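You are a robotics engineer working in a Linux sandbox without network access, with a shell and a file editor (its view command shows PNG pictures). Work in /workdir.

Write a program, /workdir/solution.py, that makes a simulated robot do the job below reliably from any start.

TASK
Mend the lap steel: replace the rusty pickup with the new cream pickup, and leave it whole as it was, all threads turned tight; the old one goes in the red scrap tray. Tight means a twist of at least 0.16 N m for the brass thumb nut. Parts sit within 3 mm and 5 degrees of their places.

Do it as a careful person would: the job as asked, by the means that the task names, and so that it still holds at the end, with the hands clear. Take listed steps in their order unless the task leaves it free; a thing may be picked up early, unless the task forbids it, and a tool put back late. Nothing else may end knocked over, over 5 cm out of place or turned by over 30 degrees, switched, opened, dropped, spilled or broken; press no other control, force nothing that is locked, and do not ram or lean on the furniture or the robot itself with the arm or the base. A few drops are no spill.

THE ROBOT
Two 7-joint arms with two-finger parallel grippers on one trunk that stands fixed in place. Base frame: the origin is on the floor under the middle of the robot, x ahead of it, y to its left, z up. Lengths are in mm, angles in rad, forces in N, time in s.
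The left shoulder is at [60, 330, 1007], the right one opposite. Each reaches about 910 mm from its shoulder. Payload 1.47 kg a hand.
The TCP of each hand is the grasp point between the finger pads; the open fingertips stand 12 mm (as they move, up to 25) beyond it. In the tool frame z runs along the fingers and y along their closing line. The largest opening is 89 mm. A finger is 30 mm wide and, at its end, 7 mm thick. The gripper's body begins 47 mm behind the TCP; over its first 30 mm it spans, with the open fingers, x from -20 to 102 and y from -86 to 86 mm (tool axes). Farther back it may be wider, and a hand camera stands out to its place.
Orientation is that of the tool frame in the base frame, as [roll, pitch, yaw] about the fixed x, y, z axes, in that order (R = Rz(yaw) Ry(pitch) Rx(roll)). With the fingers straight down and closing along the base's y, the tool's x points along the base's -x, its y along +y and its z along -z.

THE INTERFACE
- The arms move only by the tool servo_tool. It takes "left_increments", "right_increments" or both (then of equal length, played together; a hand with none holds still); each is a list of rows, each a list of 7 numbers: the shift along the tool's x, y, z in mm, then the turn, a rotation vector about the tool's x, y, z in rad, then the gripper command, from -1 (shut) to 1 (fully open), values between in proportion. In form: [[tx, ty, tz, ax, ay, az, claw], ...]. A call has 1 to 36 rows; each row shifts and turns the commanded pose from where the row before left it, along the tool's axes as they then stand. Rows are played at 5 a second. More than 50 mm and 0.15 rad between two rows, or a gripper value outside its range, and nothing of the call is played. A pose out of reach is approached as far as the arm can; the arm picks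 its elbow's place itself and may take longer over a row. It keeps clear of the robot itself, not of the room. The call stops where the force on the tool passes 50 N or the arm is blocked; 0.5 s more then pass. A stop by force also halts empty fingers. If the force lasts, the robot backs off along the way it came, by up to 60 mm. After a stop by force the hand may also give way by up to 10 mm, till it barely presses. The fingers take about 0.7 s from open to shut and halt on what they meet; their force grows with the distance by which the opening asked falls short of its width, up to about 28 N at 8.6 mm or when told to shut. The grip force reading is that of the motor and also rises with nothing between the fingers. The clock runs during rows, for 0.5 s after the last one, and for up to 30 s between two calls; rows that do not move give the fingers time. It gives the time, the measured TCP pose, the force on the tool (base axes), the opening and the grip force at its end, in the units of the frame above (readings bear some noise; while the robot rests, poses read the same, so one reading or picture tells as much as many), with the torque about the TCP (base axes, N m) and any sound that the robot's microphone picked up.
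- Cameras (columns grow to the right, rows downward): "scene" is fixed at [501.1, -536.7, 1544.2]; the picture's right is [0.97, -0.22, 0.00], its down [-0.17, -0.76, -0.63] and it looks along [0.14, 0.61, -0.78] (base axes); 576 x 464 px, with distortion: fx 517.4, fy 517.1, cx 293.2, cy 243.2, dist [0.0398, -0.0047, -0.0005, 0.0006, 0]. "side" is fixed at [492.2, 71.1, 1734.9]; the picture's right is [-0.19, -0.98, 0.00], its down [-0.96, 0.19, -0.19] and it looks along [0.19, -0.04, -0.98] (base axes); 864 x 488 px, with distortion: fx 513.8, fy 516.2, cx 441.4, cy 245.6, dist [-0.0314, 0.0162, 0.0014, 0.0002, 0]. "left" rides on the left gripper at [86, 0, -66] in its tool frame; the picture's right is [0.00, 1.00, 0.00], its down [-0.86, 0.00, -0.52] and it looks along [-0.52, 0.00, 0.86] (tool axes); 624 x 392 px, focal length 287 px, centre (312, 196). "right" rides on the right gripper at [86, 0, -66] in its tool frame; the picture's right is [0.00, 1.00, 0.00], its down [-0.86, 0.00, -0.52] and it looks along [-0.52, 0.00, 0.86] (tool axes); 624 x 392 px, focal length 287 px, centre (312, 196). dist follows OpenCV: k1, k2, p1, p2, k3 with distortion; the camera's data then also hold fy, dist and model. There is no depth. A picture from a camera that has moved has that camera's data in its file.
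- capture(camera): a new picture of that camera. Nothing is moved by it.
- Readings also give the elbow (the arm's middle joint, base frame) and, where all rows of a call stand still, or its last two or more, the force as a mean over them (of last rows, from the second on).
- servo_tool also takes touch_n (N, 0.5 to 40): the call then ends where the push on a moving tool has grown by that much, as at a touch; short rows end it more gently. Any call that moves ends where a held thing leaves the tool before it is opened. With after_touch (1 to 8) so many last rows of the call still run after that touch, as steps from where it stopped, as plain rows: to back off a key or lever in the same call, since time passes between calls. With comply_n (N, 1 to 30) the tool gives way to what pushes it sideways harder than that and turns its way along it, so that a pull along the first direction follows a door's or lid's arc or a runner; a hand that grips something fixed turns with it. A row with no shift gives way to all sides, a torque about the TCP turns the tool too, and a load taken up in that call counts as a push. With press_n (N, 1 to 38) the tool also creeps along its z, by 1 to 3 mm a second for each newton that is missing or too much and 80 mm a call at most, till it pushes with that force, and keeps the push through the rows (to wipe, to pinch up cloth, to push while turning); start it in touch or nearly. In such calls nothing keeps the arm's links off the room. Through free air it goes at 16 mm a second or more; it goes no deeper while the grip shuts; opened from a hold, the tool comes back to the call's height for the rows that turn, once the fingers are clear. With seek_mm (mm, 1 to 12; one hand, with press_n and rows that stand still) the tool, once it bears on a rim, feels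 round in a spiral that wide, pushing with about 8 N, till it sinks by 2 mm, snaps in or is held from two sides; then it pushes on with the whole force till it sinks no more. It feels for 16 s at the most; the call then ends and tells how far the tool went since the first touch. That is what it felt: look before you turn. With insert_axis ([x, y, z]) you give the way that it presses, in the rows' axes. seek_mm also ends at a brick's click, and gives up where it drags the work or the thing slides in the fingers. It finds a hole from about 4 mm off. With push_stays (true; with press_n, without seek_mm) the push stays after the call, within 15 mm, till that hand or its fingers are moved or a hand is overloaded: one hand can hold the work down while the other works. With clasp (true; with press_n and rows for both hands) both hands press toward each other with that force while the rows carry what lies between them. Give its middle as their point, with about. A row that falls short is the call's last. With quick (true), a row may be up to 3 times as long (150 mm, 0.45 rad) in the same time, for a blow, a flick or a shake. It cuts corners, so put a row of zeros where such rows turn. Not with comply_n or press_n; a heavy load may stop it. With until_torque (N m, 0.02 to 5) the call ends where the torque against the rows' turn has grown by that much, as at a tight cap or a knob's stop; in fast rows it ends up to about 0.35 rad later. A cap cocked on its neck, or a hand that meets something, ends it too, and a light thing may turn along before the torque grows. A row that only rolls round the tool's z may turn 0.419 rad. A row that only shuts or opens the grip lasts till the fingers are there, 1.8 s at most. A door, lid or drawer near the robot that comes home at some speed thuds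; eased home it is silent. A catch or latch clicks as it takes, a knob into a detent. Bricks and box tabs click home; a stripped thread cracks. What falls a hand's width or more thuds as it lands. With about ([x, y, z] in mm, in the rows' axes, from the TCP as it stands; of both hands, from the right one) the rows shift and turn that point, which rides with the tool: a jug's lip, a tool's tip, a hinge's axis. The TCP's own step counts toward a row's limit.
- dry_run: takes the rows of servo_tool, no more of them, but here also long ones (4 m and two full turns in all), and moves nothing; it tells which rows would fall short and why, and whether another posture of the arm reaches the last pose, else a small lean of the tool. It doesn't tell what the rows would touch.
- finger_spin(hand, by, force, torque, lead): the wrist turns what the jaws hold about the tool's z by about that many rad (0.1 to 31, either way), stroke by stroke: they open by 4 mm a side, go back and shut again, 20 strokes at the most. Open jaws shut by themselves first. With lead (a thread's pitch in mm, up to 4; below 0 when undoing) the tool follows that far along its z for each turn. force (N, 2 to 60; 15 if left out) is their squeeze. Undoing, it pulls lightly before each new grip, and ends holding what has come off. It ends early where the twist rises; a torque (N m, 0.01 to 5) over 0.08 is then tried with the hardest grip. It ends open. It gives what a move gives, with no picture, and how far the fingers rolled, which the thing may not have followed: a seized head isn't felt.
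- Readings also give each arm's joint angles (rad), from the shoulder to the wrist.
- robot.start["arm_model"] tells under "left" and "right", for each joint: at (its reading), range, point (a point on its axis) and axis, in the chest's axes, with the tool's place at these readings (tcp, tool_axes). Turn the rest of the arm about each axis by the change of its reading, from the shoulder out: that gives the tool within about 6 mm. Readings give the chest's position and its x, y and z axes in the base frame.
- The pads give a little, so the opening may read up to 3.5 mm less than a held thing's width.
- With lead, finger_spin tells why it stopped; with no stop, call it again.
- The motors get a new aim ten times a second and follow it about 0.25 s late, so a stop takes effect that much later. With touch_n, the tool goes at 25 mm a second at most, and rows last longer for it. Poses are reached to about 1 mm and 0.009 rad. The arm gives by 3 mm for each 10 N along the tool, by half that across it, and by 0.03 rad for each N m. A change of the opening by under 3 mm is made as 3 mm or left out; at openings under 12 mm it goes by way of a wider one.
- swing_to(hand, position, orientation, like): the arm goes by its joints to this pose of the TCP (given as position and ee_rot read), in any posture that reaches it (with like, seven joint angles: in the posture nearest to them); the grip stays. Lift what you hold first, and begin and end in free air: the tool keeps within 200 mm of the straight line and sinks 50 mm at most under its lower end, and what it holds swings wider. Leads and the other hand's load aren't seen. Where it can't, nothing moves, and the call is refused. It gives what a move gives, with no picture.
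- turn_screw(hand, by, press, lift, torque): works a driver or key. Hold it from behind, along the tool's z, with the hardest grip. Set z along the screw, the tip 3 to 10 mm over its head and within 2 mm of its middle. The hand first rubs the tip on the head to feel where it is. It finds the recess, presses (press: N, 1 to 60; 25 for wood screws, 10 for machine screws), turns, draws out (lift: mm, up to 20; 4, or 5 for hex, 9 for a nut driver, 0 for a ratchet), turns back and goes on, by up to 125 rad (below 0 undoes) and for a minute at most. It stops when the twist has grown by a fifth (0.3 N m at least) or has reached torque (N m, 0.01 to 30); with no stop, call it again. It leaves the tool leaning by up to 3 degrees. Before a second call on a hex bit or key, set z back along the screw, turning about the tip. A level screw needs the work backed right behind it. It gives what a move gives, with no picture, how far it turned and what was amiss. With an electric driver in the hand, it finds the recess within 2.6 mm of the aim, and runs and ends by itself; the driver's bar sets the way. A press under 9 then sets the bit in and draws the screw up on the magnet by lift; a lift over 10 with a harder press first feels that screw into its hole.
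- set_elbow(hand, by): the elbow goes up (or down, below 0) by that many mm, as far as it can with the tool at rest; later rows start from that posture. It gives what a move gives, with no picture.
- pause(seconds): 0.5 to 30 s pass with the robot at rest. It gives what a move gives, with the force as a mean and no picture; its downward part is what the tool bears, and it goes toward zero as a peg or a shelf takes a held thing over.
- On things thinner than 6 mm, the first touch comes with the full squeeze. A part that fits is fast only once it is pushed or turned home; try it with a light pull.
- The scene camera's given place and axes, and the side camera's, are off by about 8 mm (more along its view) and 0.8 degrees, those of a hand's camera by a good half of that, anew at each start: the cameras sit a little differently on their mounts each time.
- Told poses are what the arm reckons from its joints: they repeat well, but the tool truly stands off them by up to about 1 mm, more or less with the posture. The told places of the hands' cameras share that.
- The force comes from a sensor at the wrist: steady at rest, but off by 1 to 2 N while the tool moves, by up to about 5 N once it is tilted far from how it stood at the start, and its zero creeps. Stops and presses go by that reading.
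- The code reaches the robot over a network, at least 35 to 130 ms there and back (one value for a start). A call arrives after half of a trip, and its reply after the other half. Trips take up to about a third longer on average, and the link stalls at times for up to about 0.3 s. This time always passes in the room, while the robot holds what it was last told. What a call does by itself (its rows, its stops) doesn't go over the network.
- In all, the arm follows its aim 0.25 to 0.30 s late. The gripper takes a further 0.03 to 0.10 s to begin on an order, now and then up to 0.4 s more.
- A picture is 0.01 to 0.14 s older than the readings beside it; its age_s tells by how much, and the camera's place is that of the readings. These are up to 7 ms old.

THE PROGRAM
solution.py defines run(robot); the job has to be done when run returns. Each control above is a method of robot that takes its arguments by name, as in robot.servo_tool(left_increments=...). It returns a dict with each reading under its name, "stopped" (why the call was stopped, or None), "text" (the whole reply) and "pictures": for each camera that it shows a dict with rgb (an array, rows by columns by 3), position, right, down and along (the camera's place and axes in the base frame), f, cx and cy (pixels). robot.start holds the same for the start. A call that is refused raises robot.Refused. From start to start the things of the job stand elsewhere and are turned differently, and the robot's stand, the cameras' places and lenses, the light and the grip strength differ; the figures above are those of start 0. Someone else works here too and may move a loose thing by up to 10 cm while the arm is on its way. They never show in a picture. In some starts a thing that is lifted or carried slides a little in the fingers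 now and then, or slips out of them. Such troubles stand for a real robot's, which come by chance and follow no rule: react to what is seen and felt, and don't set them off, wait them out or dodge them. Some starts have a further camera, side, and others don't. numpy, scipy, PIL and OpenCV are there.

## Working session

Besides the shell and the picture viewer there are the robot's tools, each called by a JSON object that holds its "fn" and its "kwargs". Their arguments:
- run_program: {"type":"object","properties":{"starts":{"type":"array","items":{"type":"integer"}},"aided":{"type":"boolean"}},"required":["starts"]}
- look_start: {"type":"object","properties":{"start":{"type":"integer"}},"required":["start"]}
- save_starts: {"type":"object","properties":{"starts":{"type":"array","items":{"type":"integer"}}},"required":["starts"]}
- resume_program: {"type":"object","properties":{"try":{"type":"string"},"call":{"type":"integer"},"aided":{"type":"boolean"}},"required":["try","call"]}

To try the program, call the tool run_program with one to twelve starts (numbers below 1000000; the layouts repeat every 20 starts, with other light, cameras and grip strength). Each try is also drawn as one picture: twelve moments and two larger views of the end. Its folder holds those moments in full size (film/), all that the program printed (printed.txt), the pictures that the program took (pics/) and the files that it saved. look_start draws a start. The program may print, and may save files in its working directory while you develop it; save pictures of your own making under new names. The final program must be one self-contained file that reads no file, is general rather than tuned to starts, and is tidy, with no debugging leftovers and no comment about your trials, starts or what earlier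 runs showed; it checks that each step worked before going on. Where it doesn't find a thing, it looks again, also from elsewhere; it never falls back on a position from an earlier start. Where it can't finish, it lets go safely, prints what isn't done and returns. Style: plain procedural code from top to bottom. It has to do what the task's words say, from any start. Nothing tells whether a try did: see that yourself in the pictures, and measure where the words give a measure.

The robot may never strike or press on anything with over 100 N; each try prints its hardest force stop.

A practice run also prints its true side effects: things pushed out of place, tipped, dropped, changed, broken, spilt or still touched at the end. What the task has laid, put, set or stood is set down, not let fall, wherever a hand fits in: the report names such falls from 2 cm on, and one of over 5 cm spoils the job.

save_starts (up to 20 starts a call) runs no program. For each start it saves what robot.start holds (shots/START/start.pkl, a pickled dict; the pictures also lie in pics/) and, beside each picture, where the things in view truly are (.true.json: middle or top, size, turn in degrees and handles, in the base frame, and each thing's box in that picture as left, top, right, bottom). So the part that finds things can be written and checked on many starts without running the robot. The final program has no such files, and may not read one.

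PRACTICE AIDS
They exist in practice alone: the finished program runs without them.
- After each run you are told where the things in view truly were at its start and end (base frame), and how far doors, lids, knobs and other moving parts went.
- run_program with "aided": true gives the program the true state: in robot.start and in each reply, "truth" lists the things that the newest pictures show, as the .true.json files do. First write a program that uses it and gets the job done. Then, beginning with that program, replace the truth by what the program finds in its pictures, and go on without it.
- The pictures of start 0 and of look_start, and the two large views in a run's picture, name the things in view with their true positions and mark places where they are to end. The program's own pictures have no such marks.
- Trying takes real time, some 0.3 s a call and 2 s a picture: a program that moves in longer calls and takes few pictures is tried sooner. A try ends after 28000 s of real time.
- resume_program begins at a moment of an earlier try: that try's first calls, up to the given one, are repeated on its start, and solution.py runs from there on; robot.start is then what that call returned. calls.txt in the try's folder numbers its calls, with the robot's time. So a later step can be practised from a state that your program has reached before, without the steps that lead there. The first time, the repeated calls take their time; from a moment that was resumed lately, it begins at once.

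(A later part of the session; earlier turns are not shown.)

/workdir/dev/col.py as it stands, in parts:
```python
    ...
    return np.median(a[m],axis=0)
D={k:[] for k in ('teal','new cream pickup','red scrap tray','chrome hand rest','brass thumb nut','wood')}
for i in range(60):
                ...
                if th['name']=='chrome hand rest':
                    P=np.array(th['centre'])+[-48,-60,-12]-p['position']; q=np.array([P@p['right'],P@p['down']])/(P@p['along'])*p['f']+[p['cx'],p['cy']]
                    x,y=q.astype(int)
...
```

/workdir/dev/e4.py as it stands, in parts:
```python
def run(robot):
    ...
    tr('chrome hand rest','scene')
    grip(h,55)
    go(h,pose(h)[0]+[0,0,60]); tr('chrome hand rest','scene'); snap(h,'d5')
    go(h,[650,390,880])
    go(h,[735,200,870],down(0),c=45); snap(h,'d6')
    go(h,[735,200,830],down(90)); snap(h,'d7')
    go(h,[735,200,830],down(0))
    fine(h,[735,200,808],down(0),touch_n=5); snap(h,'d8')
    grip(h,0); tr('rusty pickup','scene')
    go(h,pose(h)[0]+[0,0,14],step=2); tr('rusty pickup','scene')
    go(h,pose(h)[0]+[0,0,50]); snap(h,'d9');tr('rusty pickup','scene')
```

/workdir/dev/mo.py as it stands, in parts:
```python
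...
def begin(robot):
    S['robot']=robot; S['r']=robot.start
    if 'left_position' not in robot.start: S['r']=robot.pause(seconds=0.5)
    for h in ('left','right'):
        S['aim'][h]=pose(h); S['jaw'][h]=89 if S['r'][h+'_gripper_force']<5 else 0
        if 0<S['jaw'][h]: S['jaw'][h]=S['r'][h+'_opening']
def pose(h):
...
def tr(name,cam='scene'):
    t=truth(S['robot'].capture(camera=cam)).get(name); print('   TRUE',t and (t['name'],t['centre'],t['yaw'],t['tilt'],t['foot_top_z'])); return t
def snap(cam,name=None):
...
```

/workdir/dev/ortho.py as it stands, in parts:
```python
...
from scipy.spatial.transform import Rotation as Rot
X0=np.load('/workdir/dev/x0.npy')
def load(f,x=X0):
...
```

View /workdir/v/m1.png

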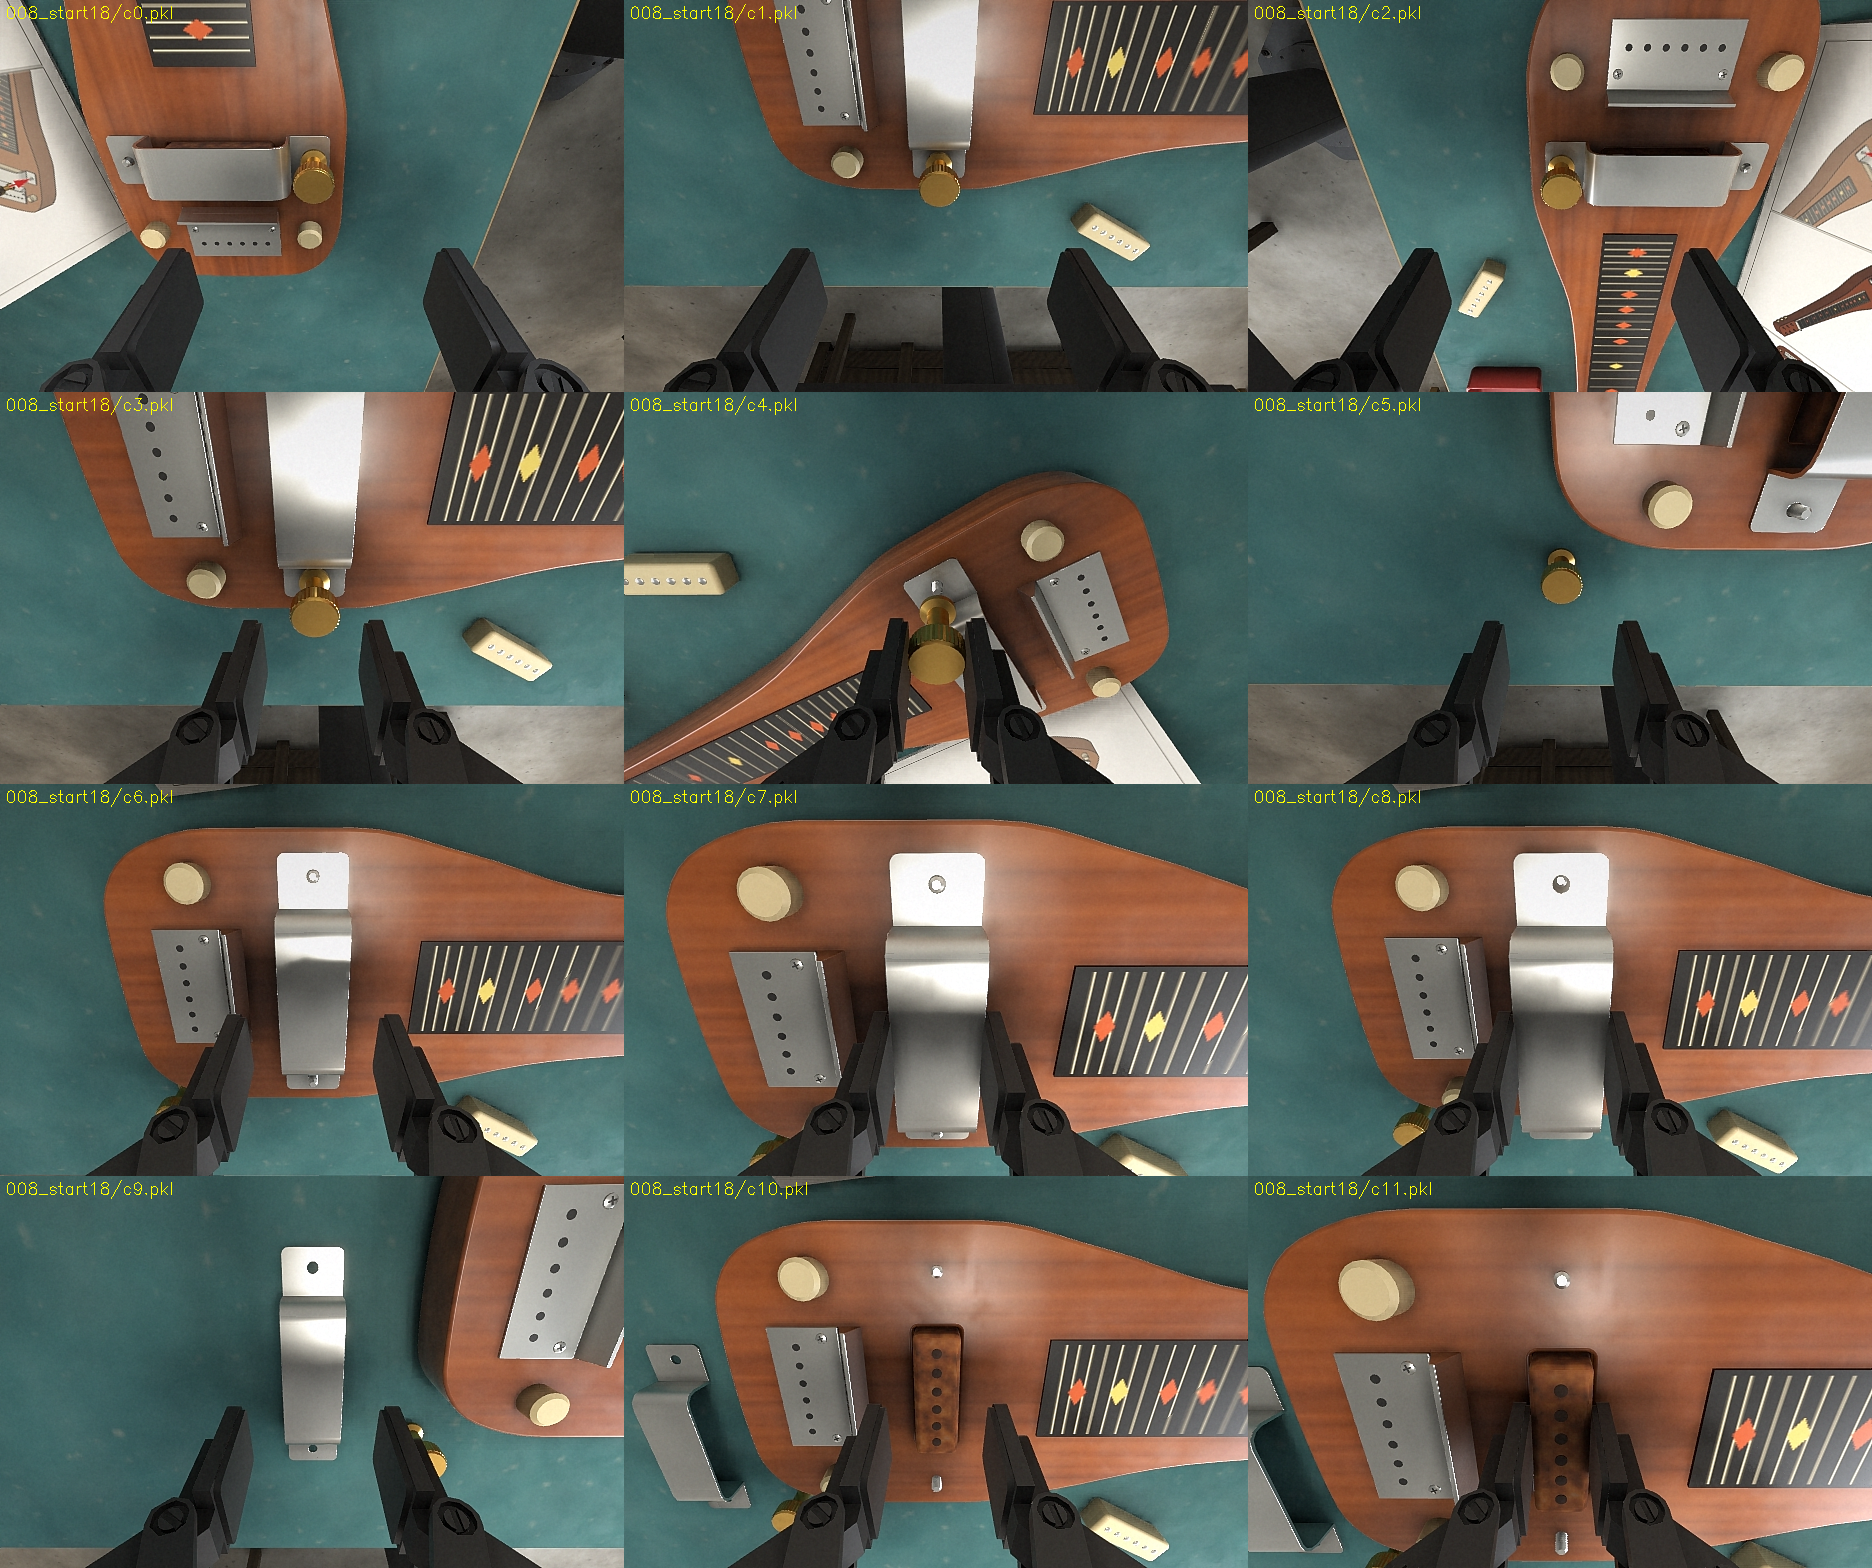

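View /workdir/v/m2.png

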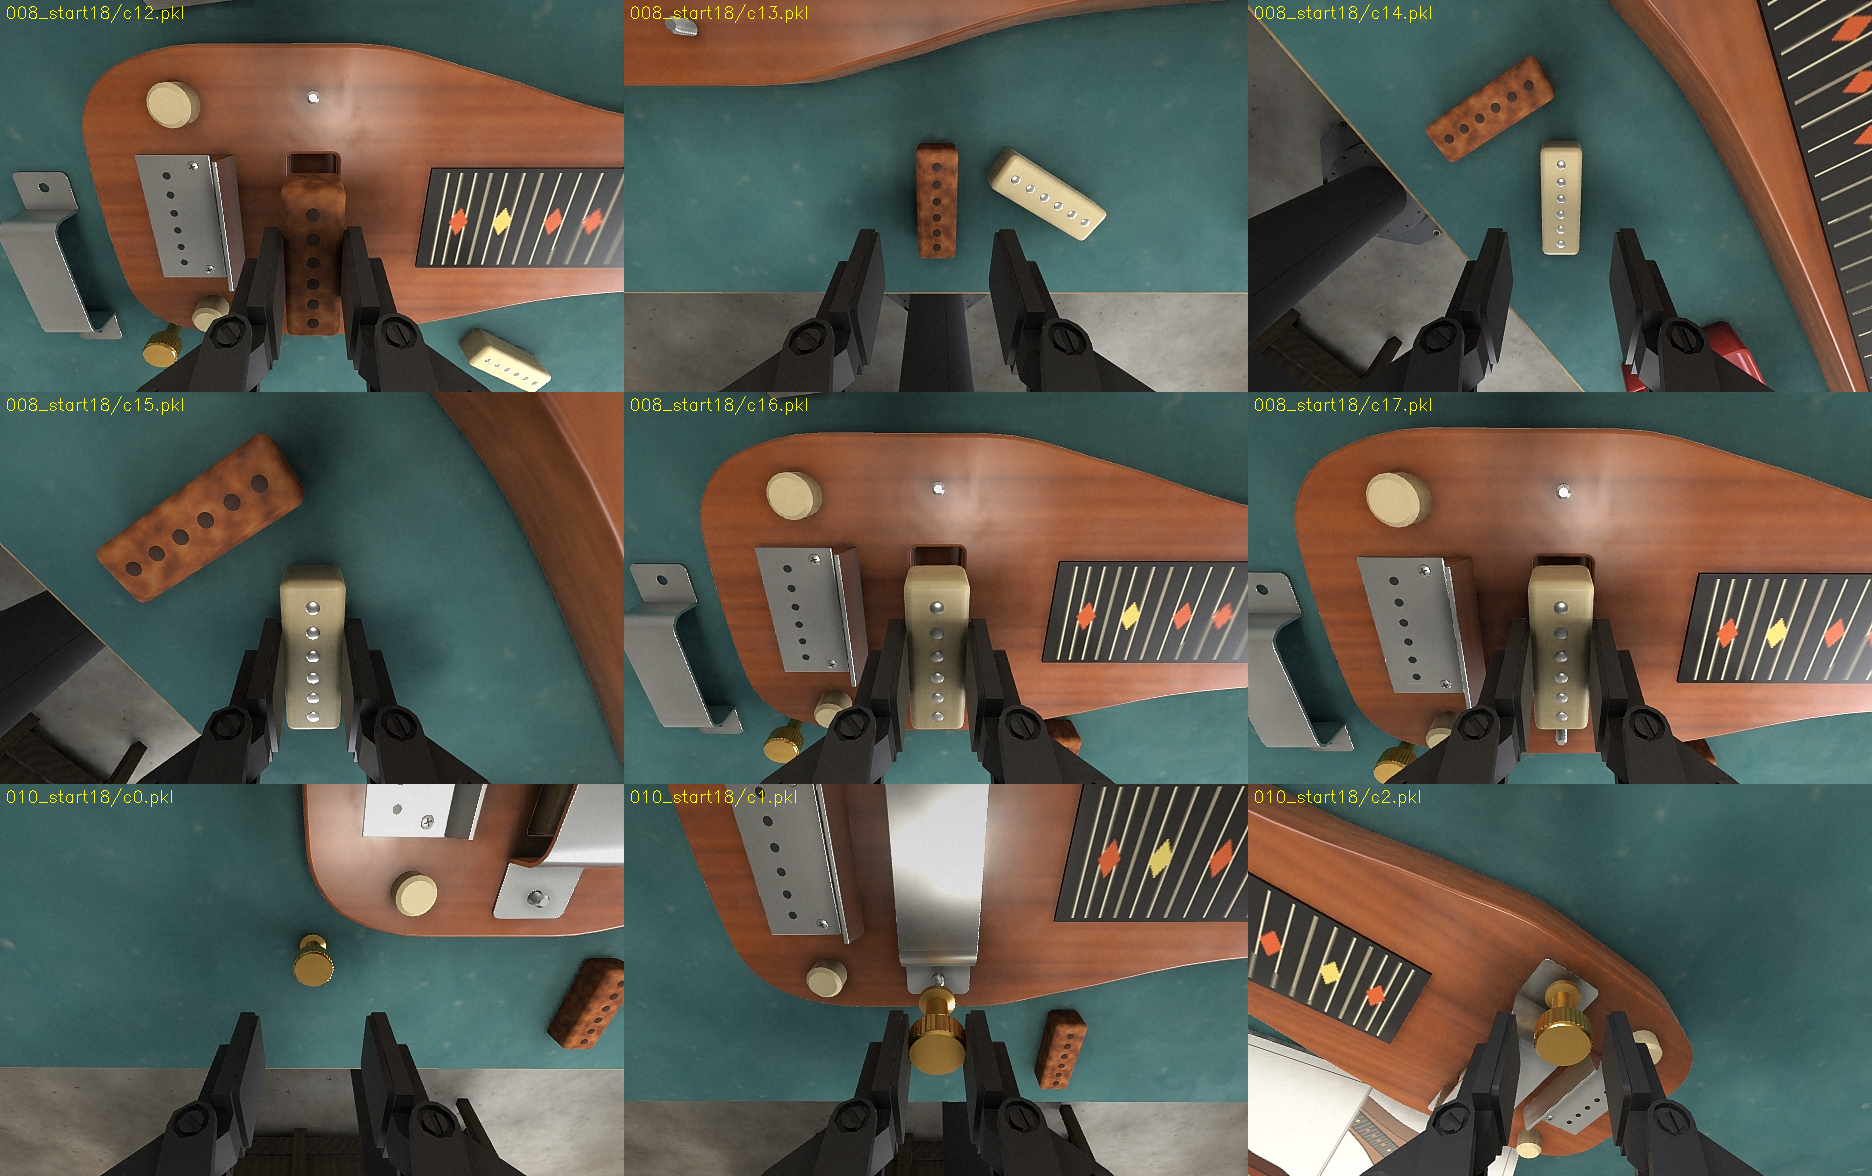

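```bash
mkdir -p /workdir/src && cd /workdir && cat > src/a_models.py <<'EOF'
import cv2
import numpy as np
from scipy.optimize import least_squares
from scipy.spatial.transform import Rotation

TABLE = 740.0
UP = np.array([0.0, 0.0, 1.0])


# ---------------------------------------------------------------- frames

def frame(place=(0, 0, 0), turn=(0, 0, 0)):
    """4 x 4 pose from a place and a rotation (matrix or rotation vector)."""
    pose = np.eye(4)
    pose[:3, :3] = turn if np.ndim(turn) == 2 else Rotation.from_rotvec(turn).as_matrix()
    pose[:3, 3] = place
    return pose


def inverse(pose):
    return np.linalg.inv(pose)


def apply(pose, points):
    return np.asarray(points) @ pose[:3, :3].T + pose[:3, 3]


def rotation_vector(matrix):
    return Rotation.from_matrix(matrix[:3, :3]).as_rotvec()


def heading(pose):
    return np.arctan2(pose[1, 0], pose[0, 0])


def wrap(angle, period=2 * np.pi):
    return (angle + period / 2) % period - period / 2


# ---------------------------------------------------------------- the things
# A shape is a list of (convex solid, material), lowest first. Edges between solids of one
# material are not looked for, and neither are those of material 0, which only hides things.

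def block(x0, x1, y0, y1, z0, z1, corner=0.0, bevel=0.0):
    """Corner points of a box with rounded upright edges and a bevelled top."""
    angles = np.linspace(0, np.pi / 2, 7)
    points = []
    for z, inset in ((z0, 0), (z1 - bevel, 0), (z1 - 0.3 * bevel, 0.3 * bevel), (z1, bevel)):
        radius = max(corner - inset, 0)
        for x, sx in ((x0, -1), (x1, 1)):
            for y, sy in ((y0, -1), (y1, 1)):
                points += [(x + sx * (radius * np.cos(a) - radius - inset),
                            y + sy * (radius * np.sin(a) - radius - inset), z) for a in angles]
    return np.unique(np.round(points, 3), axis=0)


def disc(x, y, radius, z0, z1, bevel=0.0):
    return block(x - radius, x + radius, y - radius, y + radius, z0, z1, radius, bevel)


def body_piece(*stations):
    """A stretch of the guitar's body, from (place along it, half width) pairs."""
    return np.array([(side * (half - inset), y - inset * (y > 100), z) for y, half in stations
                     for side in (-1, 1) for z, inset in ((0, 2), (-2, 0), (-40, 0), (-42, 2))])


def arch_piece(*profile):
    """A stretch of the hand rest's sheet, from (place along it, height) pairs."""
    return np.array([(x, y, z) for x, z in profile for y in (-18, 18)])


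STRINGS = (-26, -15.6, -5.2, 5.2, 15.6, 26)
WAIST = ((-55, 80), (-100, 69), (-150, 56), (-200, 49), (-280, 43), (-400, 38), (-540, 38), (-678, 42))
GUITAR = (
    [(body_piece((-55, 80), (-35, 86), (60, 86), (80, 80), (100, 70), (111, 50), (115, 30)), 1)]
    + [(body_piece(a, b), 1) for a, b in zip(WAIST, WAIST[1:])]
    + [(block(-30, 30, y - 95, y, 0, 1.5), 2) for y in range(-60, -500, -95)]
    + [(block(-37, 37, 40, 89, 0, 2.5), 3)]
    + [(disc(x, 75, 1.75, 2.5, 2.5), 4) for x in STRINGS]
    + [(block(-38, 38, 39, 44, 0, 15), 0)]
    + [(disc(x, 61, 9.3, 0, 14, 1.5), 5) for x in (-61, 61)])
PICKUP = ([(block(-36, 36, -12, 12, 0, 22, 3, 3), 1)]
          + [(disc(x, 0, 2.5, 22, 22), 2) for x in STRINGS])
REST = ([(block(*sorted((s * 45, s * 75)), -18, 18, 0, 2, 4), 1) for s in (-1, 1)]
        + [(disc(s * 64, 0, 3.25, 2, 2), 2) for s in (-1, 1)]
        + [(arch_piece((s * 45.5, 0), (s * 47.5, 0), (s * 45.5, 17), (s * 47.5, 17)), 1) for s in (-1, 1)]
        + [(arch_piece((s * 47.5, 17), (s * 45.5, 17), (s * 46.9, 20), (s * 45.2, 22.7), (s * 42.6, 24.4), (s * 39.5, 25), (s * 39.5, 23)), 1) for s in (-1, 1)]
        + [(arch_piece((-40, 23), (-40, 25), (40, 23), (40, 25)), 1)])
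NUT = [(disc(0, 0, 9, 0, 3), 1), (disc(0, 0, 5, 3, 23), 1), (disc(0, 0, 12, 23, 37.5), 1)]
TRAY = [(block(-70, 70, -50, 50, 0, 30, 10), 1)]
EOF
cat > src/b_vision.py <<'EOF'


# ---------------------------------------------------------------- pictures

def finger_solids(opening):
    tip, gap = 26 - 12 * (opening / 89) ** 2, opening / 2 - 1
    pieces = (block(-16, 16, gap, gap + 10, -20, tip), block(-18, 18, gap, gap + 24, -45, tip - 22),
              block(-18, 18, gap + 10, 86, -55, tip - 55))
    return [piece * (1, side, 1) for piece in pieces for side in (-1, 1)]


def make_view(picture, mount=None, tool=None, opening=None):
    """A picture as (lightness, red/green, green/blue) against the teal top, with its camera."""
    rgb, f = picture["rgb"], picture["f"]
    if "dist" in picture:
        lens = np.array([[f, 0, picture["cx"]], [0, picture.get("fy", f), picture["cy"]], [0, 0, 1]])
        plain = np.array([[f, 0, picture["cx"]], [0, f, picture["cy"]], [0, 0, 1]])
        rgb = cv2.undistort(rgb, lens, np.array(picture["dist"], float), None, plain)
    logs = np.log(cv2.GaussianBlur(rgb.astype(np.float32), (0, 0), 0.7) + 6)
    colour = np.dstack([logs.mean(2), logs[..., 0] - logs[..., 1], logs[..., 1] - logs[..., 2]])
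    teal = colour[(colour[..., 1] < -0.2) & (colour[..., 0] > 3.6)]
    colour -= np.median(teal, axis=0) if len(teal) > 500 else np.float32([4.5, -0.41, 0])
    told = frame(picture["position"], np.array([picture[k] for k in ("right", "down", "along")]).T)
    view = {"colour": colour, "f": f, "centre": np.array([picture["cx"], picture["cy"]]), "told": told,
            "camera": told if mount is None else told @ mount, "hidden": np.zeros(rgb.shape[:2], np.uint8)}
    if tool is not None:
        for solid in finger_solids(opening):
            paint(view["hidden"], view, apply(tool, solid), 1)
    return view


def project(view, points, camera=None):
    seen = apply(inverse(view["camera"] if camera is None else camera), points)
    return seen[..., :2] / np.maximum(seen[..., 2:], 1) * view["f"] + view["centre"]


def paint(canvas, view, points, value):
    """Paints a convex solid; gives the indices of its outline's corners, or None if out of view."""
    if apply(inverse(view["camera"]), points)[:, 2].min() < 15:
        return None
    pixels = project(view, points)
    hull = cv2.convexHull(pixels.astype(np.float32), returnPoints=False).ravel()
    cv2.fillConvexPoly(canvas, np.round(pixels[hull] * 16).astype(np.int32), value, shift=4)
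    return hull


def sample(image, pixels, outside=0, method=cv2.INTER_LINEAR):
    return cv2.remap(image, pixels.astype(np.float32), None, method, borderValue=(outside,) * 4)


def outline(shape, pose, view, covers=()):
    """Points along the edges of a shape that the view should show, their normals and materials."""
    layer = np.zeros(view["hidden"].shape, np.uint8)
    hulls = [paint(layer, view, apply(pose, solid), n + 1) for n, (solid, _) in enumerate(shape)]
    for solid in covers:
        paint(layer, view, solid, 255)
    layer[view["hidden"] > 0] = 255
    material_of = np.zeros(256, int)
    material_of[1:len(shape) + 1] = [material for _, material in shape]
    found = [np.zeros((0, 6))]
    for n, ((solid, material), hull) in enumerate(zip(shape, hulls)):
        if hull is None or not material:
            continue
        ring = solid[np.append(hull, hull[0])]
        corners = project(view, apply(pose, ring))
        sides = np.diff(corners, axis=0)
        lengths = np.linalg.norm(sides, axis=1) + 1e-9
        ends = np.append(0, np.cumsum(lengths))
        at = np.arange(1, min(ends[-1], 5000), 3.0)
        if not len(at):
            continue
        side = np.searchsorted(ends, at) - 1
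        points = ring[side] + (ring[side + 1] - ring[side]) * ((at - ends[side]) / lengths[side])[:, None]
        normals = sides[side][:, ::-1] * (1, -1) / lengths[side, None]
        pixels = project(view, apply(pose, points))
        across = sample(layer, pixels[:, None] + normals[:, None] * np.array([[-3], [0], [2], [4]]), 255, cv2.INTER_NEAREST)
        keep = (across[:, 2] <= n) & (material_of[across[:, 2]] != material) & (across.max(1) < 255)
        keep &= (across[:, 1] <= n + 1) | (material_of[across[:, 1]] == material)
        found.append(np.c_[points, normals, np.full(len(at), material)][keep])
    found = np.vstack(found)
    return found[:, :3], found[:, 3:5], found[:, 5].astype(int)


def edge_strength(view, pixels, normals, reach):
    """How strongly the colour changes along each normal, in half-pixel steps out to the reach."""
    steps = np.arange(-2 * reach - 2, 2 * reach + 3) / 2
    lines = pixels[:, None] + normals[:, None] * steps[:, None]
    along = normals[:, None, ::-1] * (1, -1)
    profile = sum(sample(view["colour"], lines + k * along, np.nan) for k in (-1, 0, 1)) / 3
    change = (profile[:, 4:] - profile[:, :-4]) * np.float32([0.5, 1, 0.7])
    return np.nan_to_num(np.linalg.norm(change, axis=2))


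def nudged(pose, axes, change):
    """The pose shifted along, and turned about its own origin round, the given axes."""
    turn = Rotation.from_rotvec(axes @ change[3:]).as_matrix()
    return frame(pose[:3, 3] + axes @ change[:3], turn @ pose[:3, :3])


def fit(shape, guess, view, slack, axes=np.eye(3), covers=()):
    """Lays the shape's edges on those of the picture. slack: how far off the guess may be."""
    slack = np.asarray(slack, float) + 1e-6
    change = np.zeros(6)
    dice = np.random.default_rng(0)
    for spread, width in ((1, 2.5), (0.3, 1.2), (0, 2.5), (0, 1.5), (0, 1.2)):
        pose = nudged(guess, axes, change * slack)
        points, normals, materials = outline(shape, pose, view, covers)
        if len(points) < 20:
            return {"pose": guess, "support": 0.0, "count": 0}
        pixels = project(view, apply(pose, points))
        moves = np.array([((project(view, apply(nudged(guess, axes, (change + 0.01 * unit) * slack), points))
                            - pixels) * normals).sum(1) / 0.01 for unit in np.eye(6)]).T
        rows = np.arange(len(points))
        if spread:
            reach = int(min(60, 4 + 2.5 * spread * np.linalg.norm(moves, axis=1).max()))
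            strength = edge_strength(view, pixels, normals, reach)
            strength = cv2.GaussianBlur(strength / (strength + 0.15), (0, 0), 2 * width, sigmaY=0.01)
            trials = dice.normal(size=(3000, 6)) * spread * dice.uniform(0, 1, (3000, 1)) ** 0.3
            columns = np.clip(np.round(2 * (moves @ trials.T + reach)).astype(int), 0, 4 * reach)
            change = change + trials[strength[rows[:, None], columns].mean(0).argmax()]
            continue
        strength = edge_strength(view, pixels, normals, 5)
        peak = 1 + (strength * np.exp(-0.5 * (np.arange(-10, 11) / 2 / width) ** 2)
                    )[:, 1:-1].__mul__((strength[:, 1:-1] >= strength[:, :-2]) & (strength[:, 1:-1] > strength[:, 2:])).argmax(1)
        before, best, after = (strength[rows, peak + k] for k in (-1, 0, 1))
        offset = (peak - 10 + np.clip((after - before) / (2 * (2 * best - before - after) + 1e-6), -1, 1)) / 2
        trust = best ** 2 / (best ** 2 + 0.1 ** 2)
        system = np.c_[moves, 0.4 * (materials[:, None] == np.unique(materials))]
        start = np.append(change, np.zeros(system.shape[1] - 6))
        step = np.zeros(len(start))
        for _ in range(8):
            weight = trust / (1 + ((offset - system @ step) / (0.4 * width)) ** 2)
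            step = np.linalg.solve(system.T @ (system * weight[:, None]) + np.eye(len(start)),
                                   system.T @ (weight * offset) - start)
        change = change + step[:6]
    miss = offset - system @ step
    good = (abs(miss) < 1) & (best > 0.07)
    targets = pixels + normals * (offset - system[:, 6:] @ step[6:])[:, None]
    return {"pose": nudged(guess, axes, change * slack), "support": good.mean(), "count": good.sum(),
            "edges": (points[good], normals[good], targets[good]),
            "dbg": (points, normals, materials, pixels, offset, miss, good, step[6:] * 0.4)}
EOF
cat > dev/t.py <<'EOF'
import sys,pickle,glob,json,time
exec(open('/workdir/src/a_models.py').read()); exec(open('/workdir/src/b_vision.py').read())
np.set_printoptions(precision=2,suppress=True,linewidth=170)
X0=np.load('/workdir/dev/x0.npy'); M0=frame(X0[:3],X0[3:6]/100)
NAMES={'new cream pickup':'new','rusty pickup':'old','chrome hand rest':'rest','brass thumb nut':'nut','red scrap tray':'tray'}
def tool_of(r,h='left'): return frame(r[h+'_position'],Rotation.from_euler('xyz',r[h+'_ee_rot']).as_matrix())
def tposes(truth):
    out={}
    for t in truth or []:
        if t['name'] in NAMES:
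            out[NAMES[t['name']]]=frame([*t['centre'][:2],t['foot_top_z'][0]],[0,0,np.radians(t['yaw']+(0 if t['name']=='red scrap tray' else 90))])
    return out
def load(f,M=None):
    d=pickle.load(open(f,'rb')); h=d.get('hand','left')
    v=make_view(d['pic'],M,tool_of(d['r'],h),d['r'][h+'_opening']); v['rgb']=d['pic']['rgb']; v['truth']=tposes(d['truth']); v['tool']=tool_of(d['r'],h); v['name']=f; v['r']=d['r']
    return v
def solids(shape,pose): return [apply(pose,s) for s,_ in shape]
def draw(v,fits,s=2,txt=''):
    im=cv2.resize(v['rgb'][:,:,::-1],None,fx=s,fy=s,interpolation=cv2.INTER_CUBIC)
    c,_=cv2.findContours(cv2.resize(v['hidden'],None,fx=s,fy=s),cv2.RETR_LIST,cv2.CHAIN_APPROX_NONE); cv2.drawContours(im,c,-1,(255,0,255),1)
    for f in fits:
        if not f or 'dbg' not in f: continue
        P,n,m,px,off,miss,good,_=f['dbg']; q=project(v,apply(f['pose'],P))
        for a,g in zip(q,good): cv2.circle(im,tuple(np.round((a+0.5)*s-0.5).astype(int)),1,(0,255,0) if g else (0,0,255),-1 if s>1 else 1)
    cv2.putText(im,v['name'][-24:]+' '+txt,(5,16),0,0.5,(0,255,255),1)
    return im
def sheet(ims,cols,out='/workdir/v/m1.png'):
    H=max(i.shape[0] for i in ims);W=max(i.shape[1] for i in ims)
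    ims=[cv2.copyMakeBorder(i,0,H-i.shape[0],0,W-i.shape[1],0) for i in ims]
    while len(ims)%cols: ims.append(ims[0]*0)
    cv2.imwrite(out,np.vstack([np.hstack(ims[r:r+cols]) for r in range(0,len(ims),cols)]))
def desc(T): return np.r_[T[:3,3],np.degrees(Rotation.from_matrix(T[:3,:3]).as_euler('xyz'))]
EOF
cat > dev/t1.py <<'EOF'
exec(open('/workdir/dev/t.py').read())
ims=[]
for i in (0,1,2,6,10,16):
    v=load(f'runs/008_start18/c{i}.pkl'); G=frame([735,100,782])
    cov=solids(REST,G)+solids(NUT,G@frame([-64,0,2])) if i<7 else []
    t=time.time(); f=fit(GUITAR,G,v,[5,5,3,.008,.008,.02],covers=cov); print(i,desc(f['pose']),f['support'],f['count'],f['dbg'][-1],time.time()-t)
    ims.append(draw(v,[f],1.5))
sheet(ims,2)
EOF
python3 dev/t1.py
```

```text
0 [734.74  97.16 781.49  -0.05  -0.11   0.09] 0.8834080717488789 394 [ 0.57 -0.23 -0.51  0.08 -0.25] 0.12667536735534668
1 [737.58  98.05 780.79   0.71   0.23  -0.02] 0.8637362637362638 393 [ 0.9  -0.18 -0.57  0.07 -0.23] 0.09746813774108887
2 [735.82 101.07 782.46  -0.36  -0.41   0.22] 0.7967479674796748 490 [ 0.25 -0.39 -0.62  0.04 -0.38] 0.12041687965393066
6 [738.03  98.73 781.72   0.19  -0.11  -0.14] 0.7680722891566265 510 [ 1.11 -0.21 -0.77 -0.06  0.1 ] 0.1334819793701172
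10 [738.07  98.46 781.72   0.31  -0.01  -0.3 ] 0.7958883994126285 542 [ 1.02  0.02 -0.94 -0.01  0.03] 0.14169812202453613
16 [737.87  99.37 781.06   0.3    0.04  -0.28] 0.752112676056338 534 [ 1.47  0.13 -0.99 -0.07  0.16] 0.1396033763885498
```

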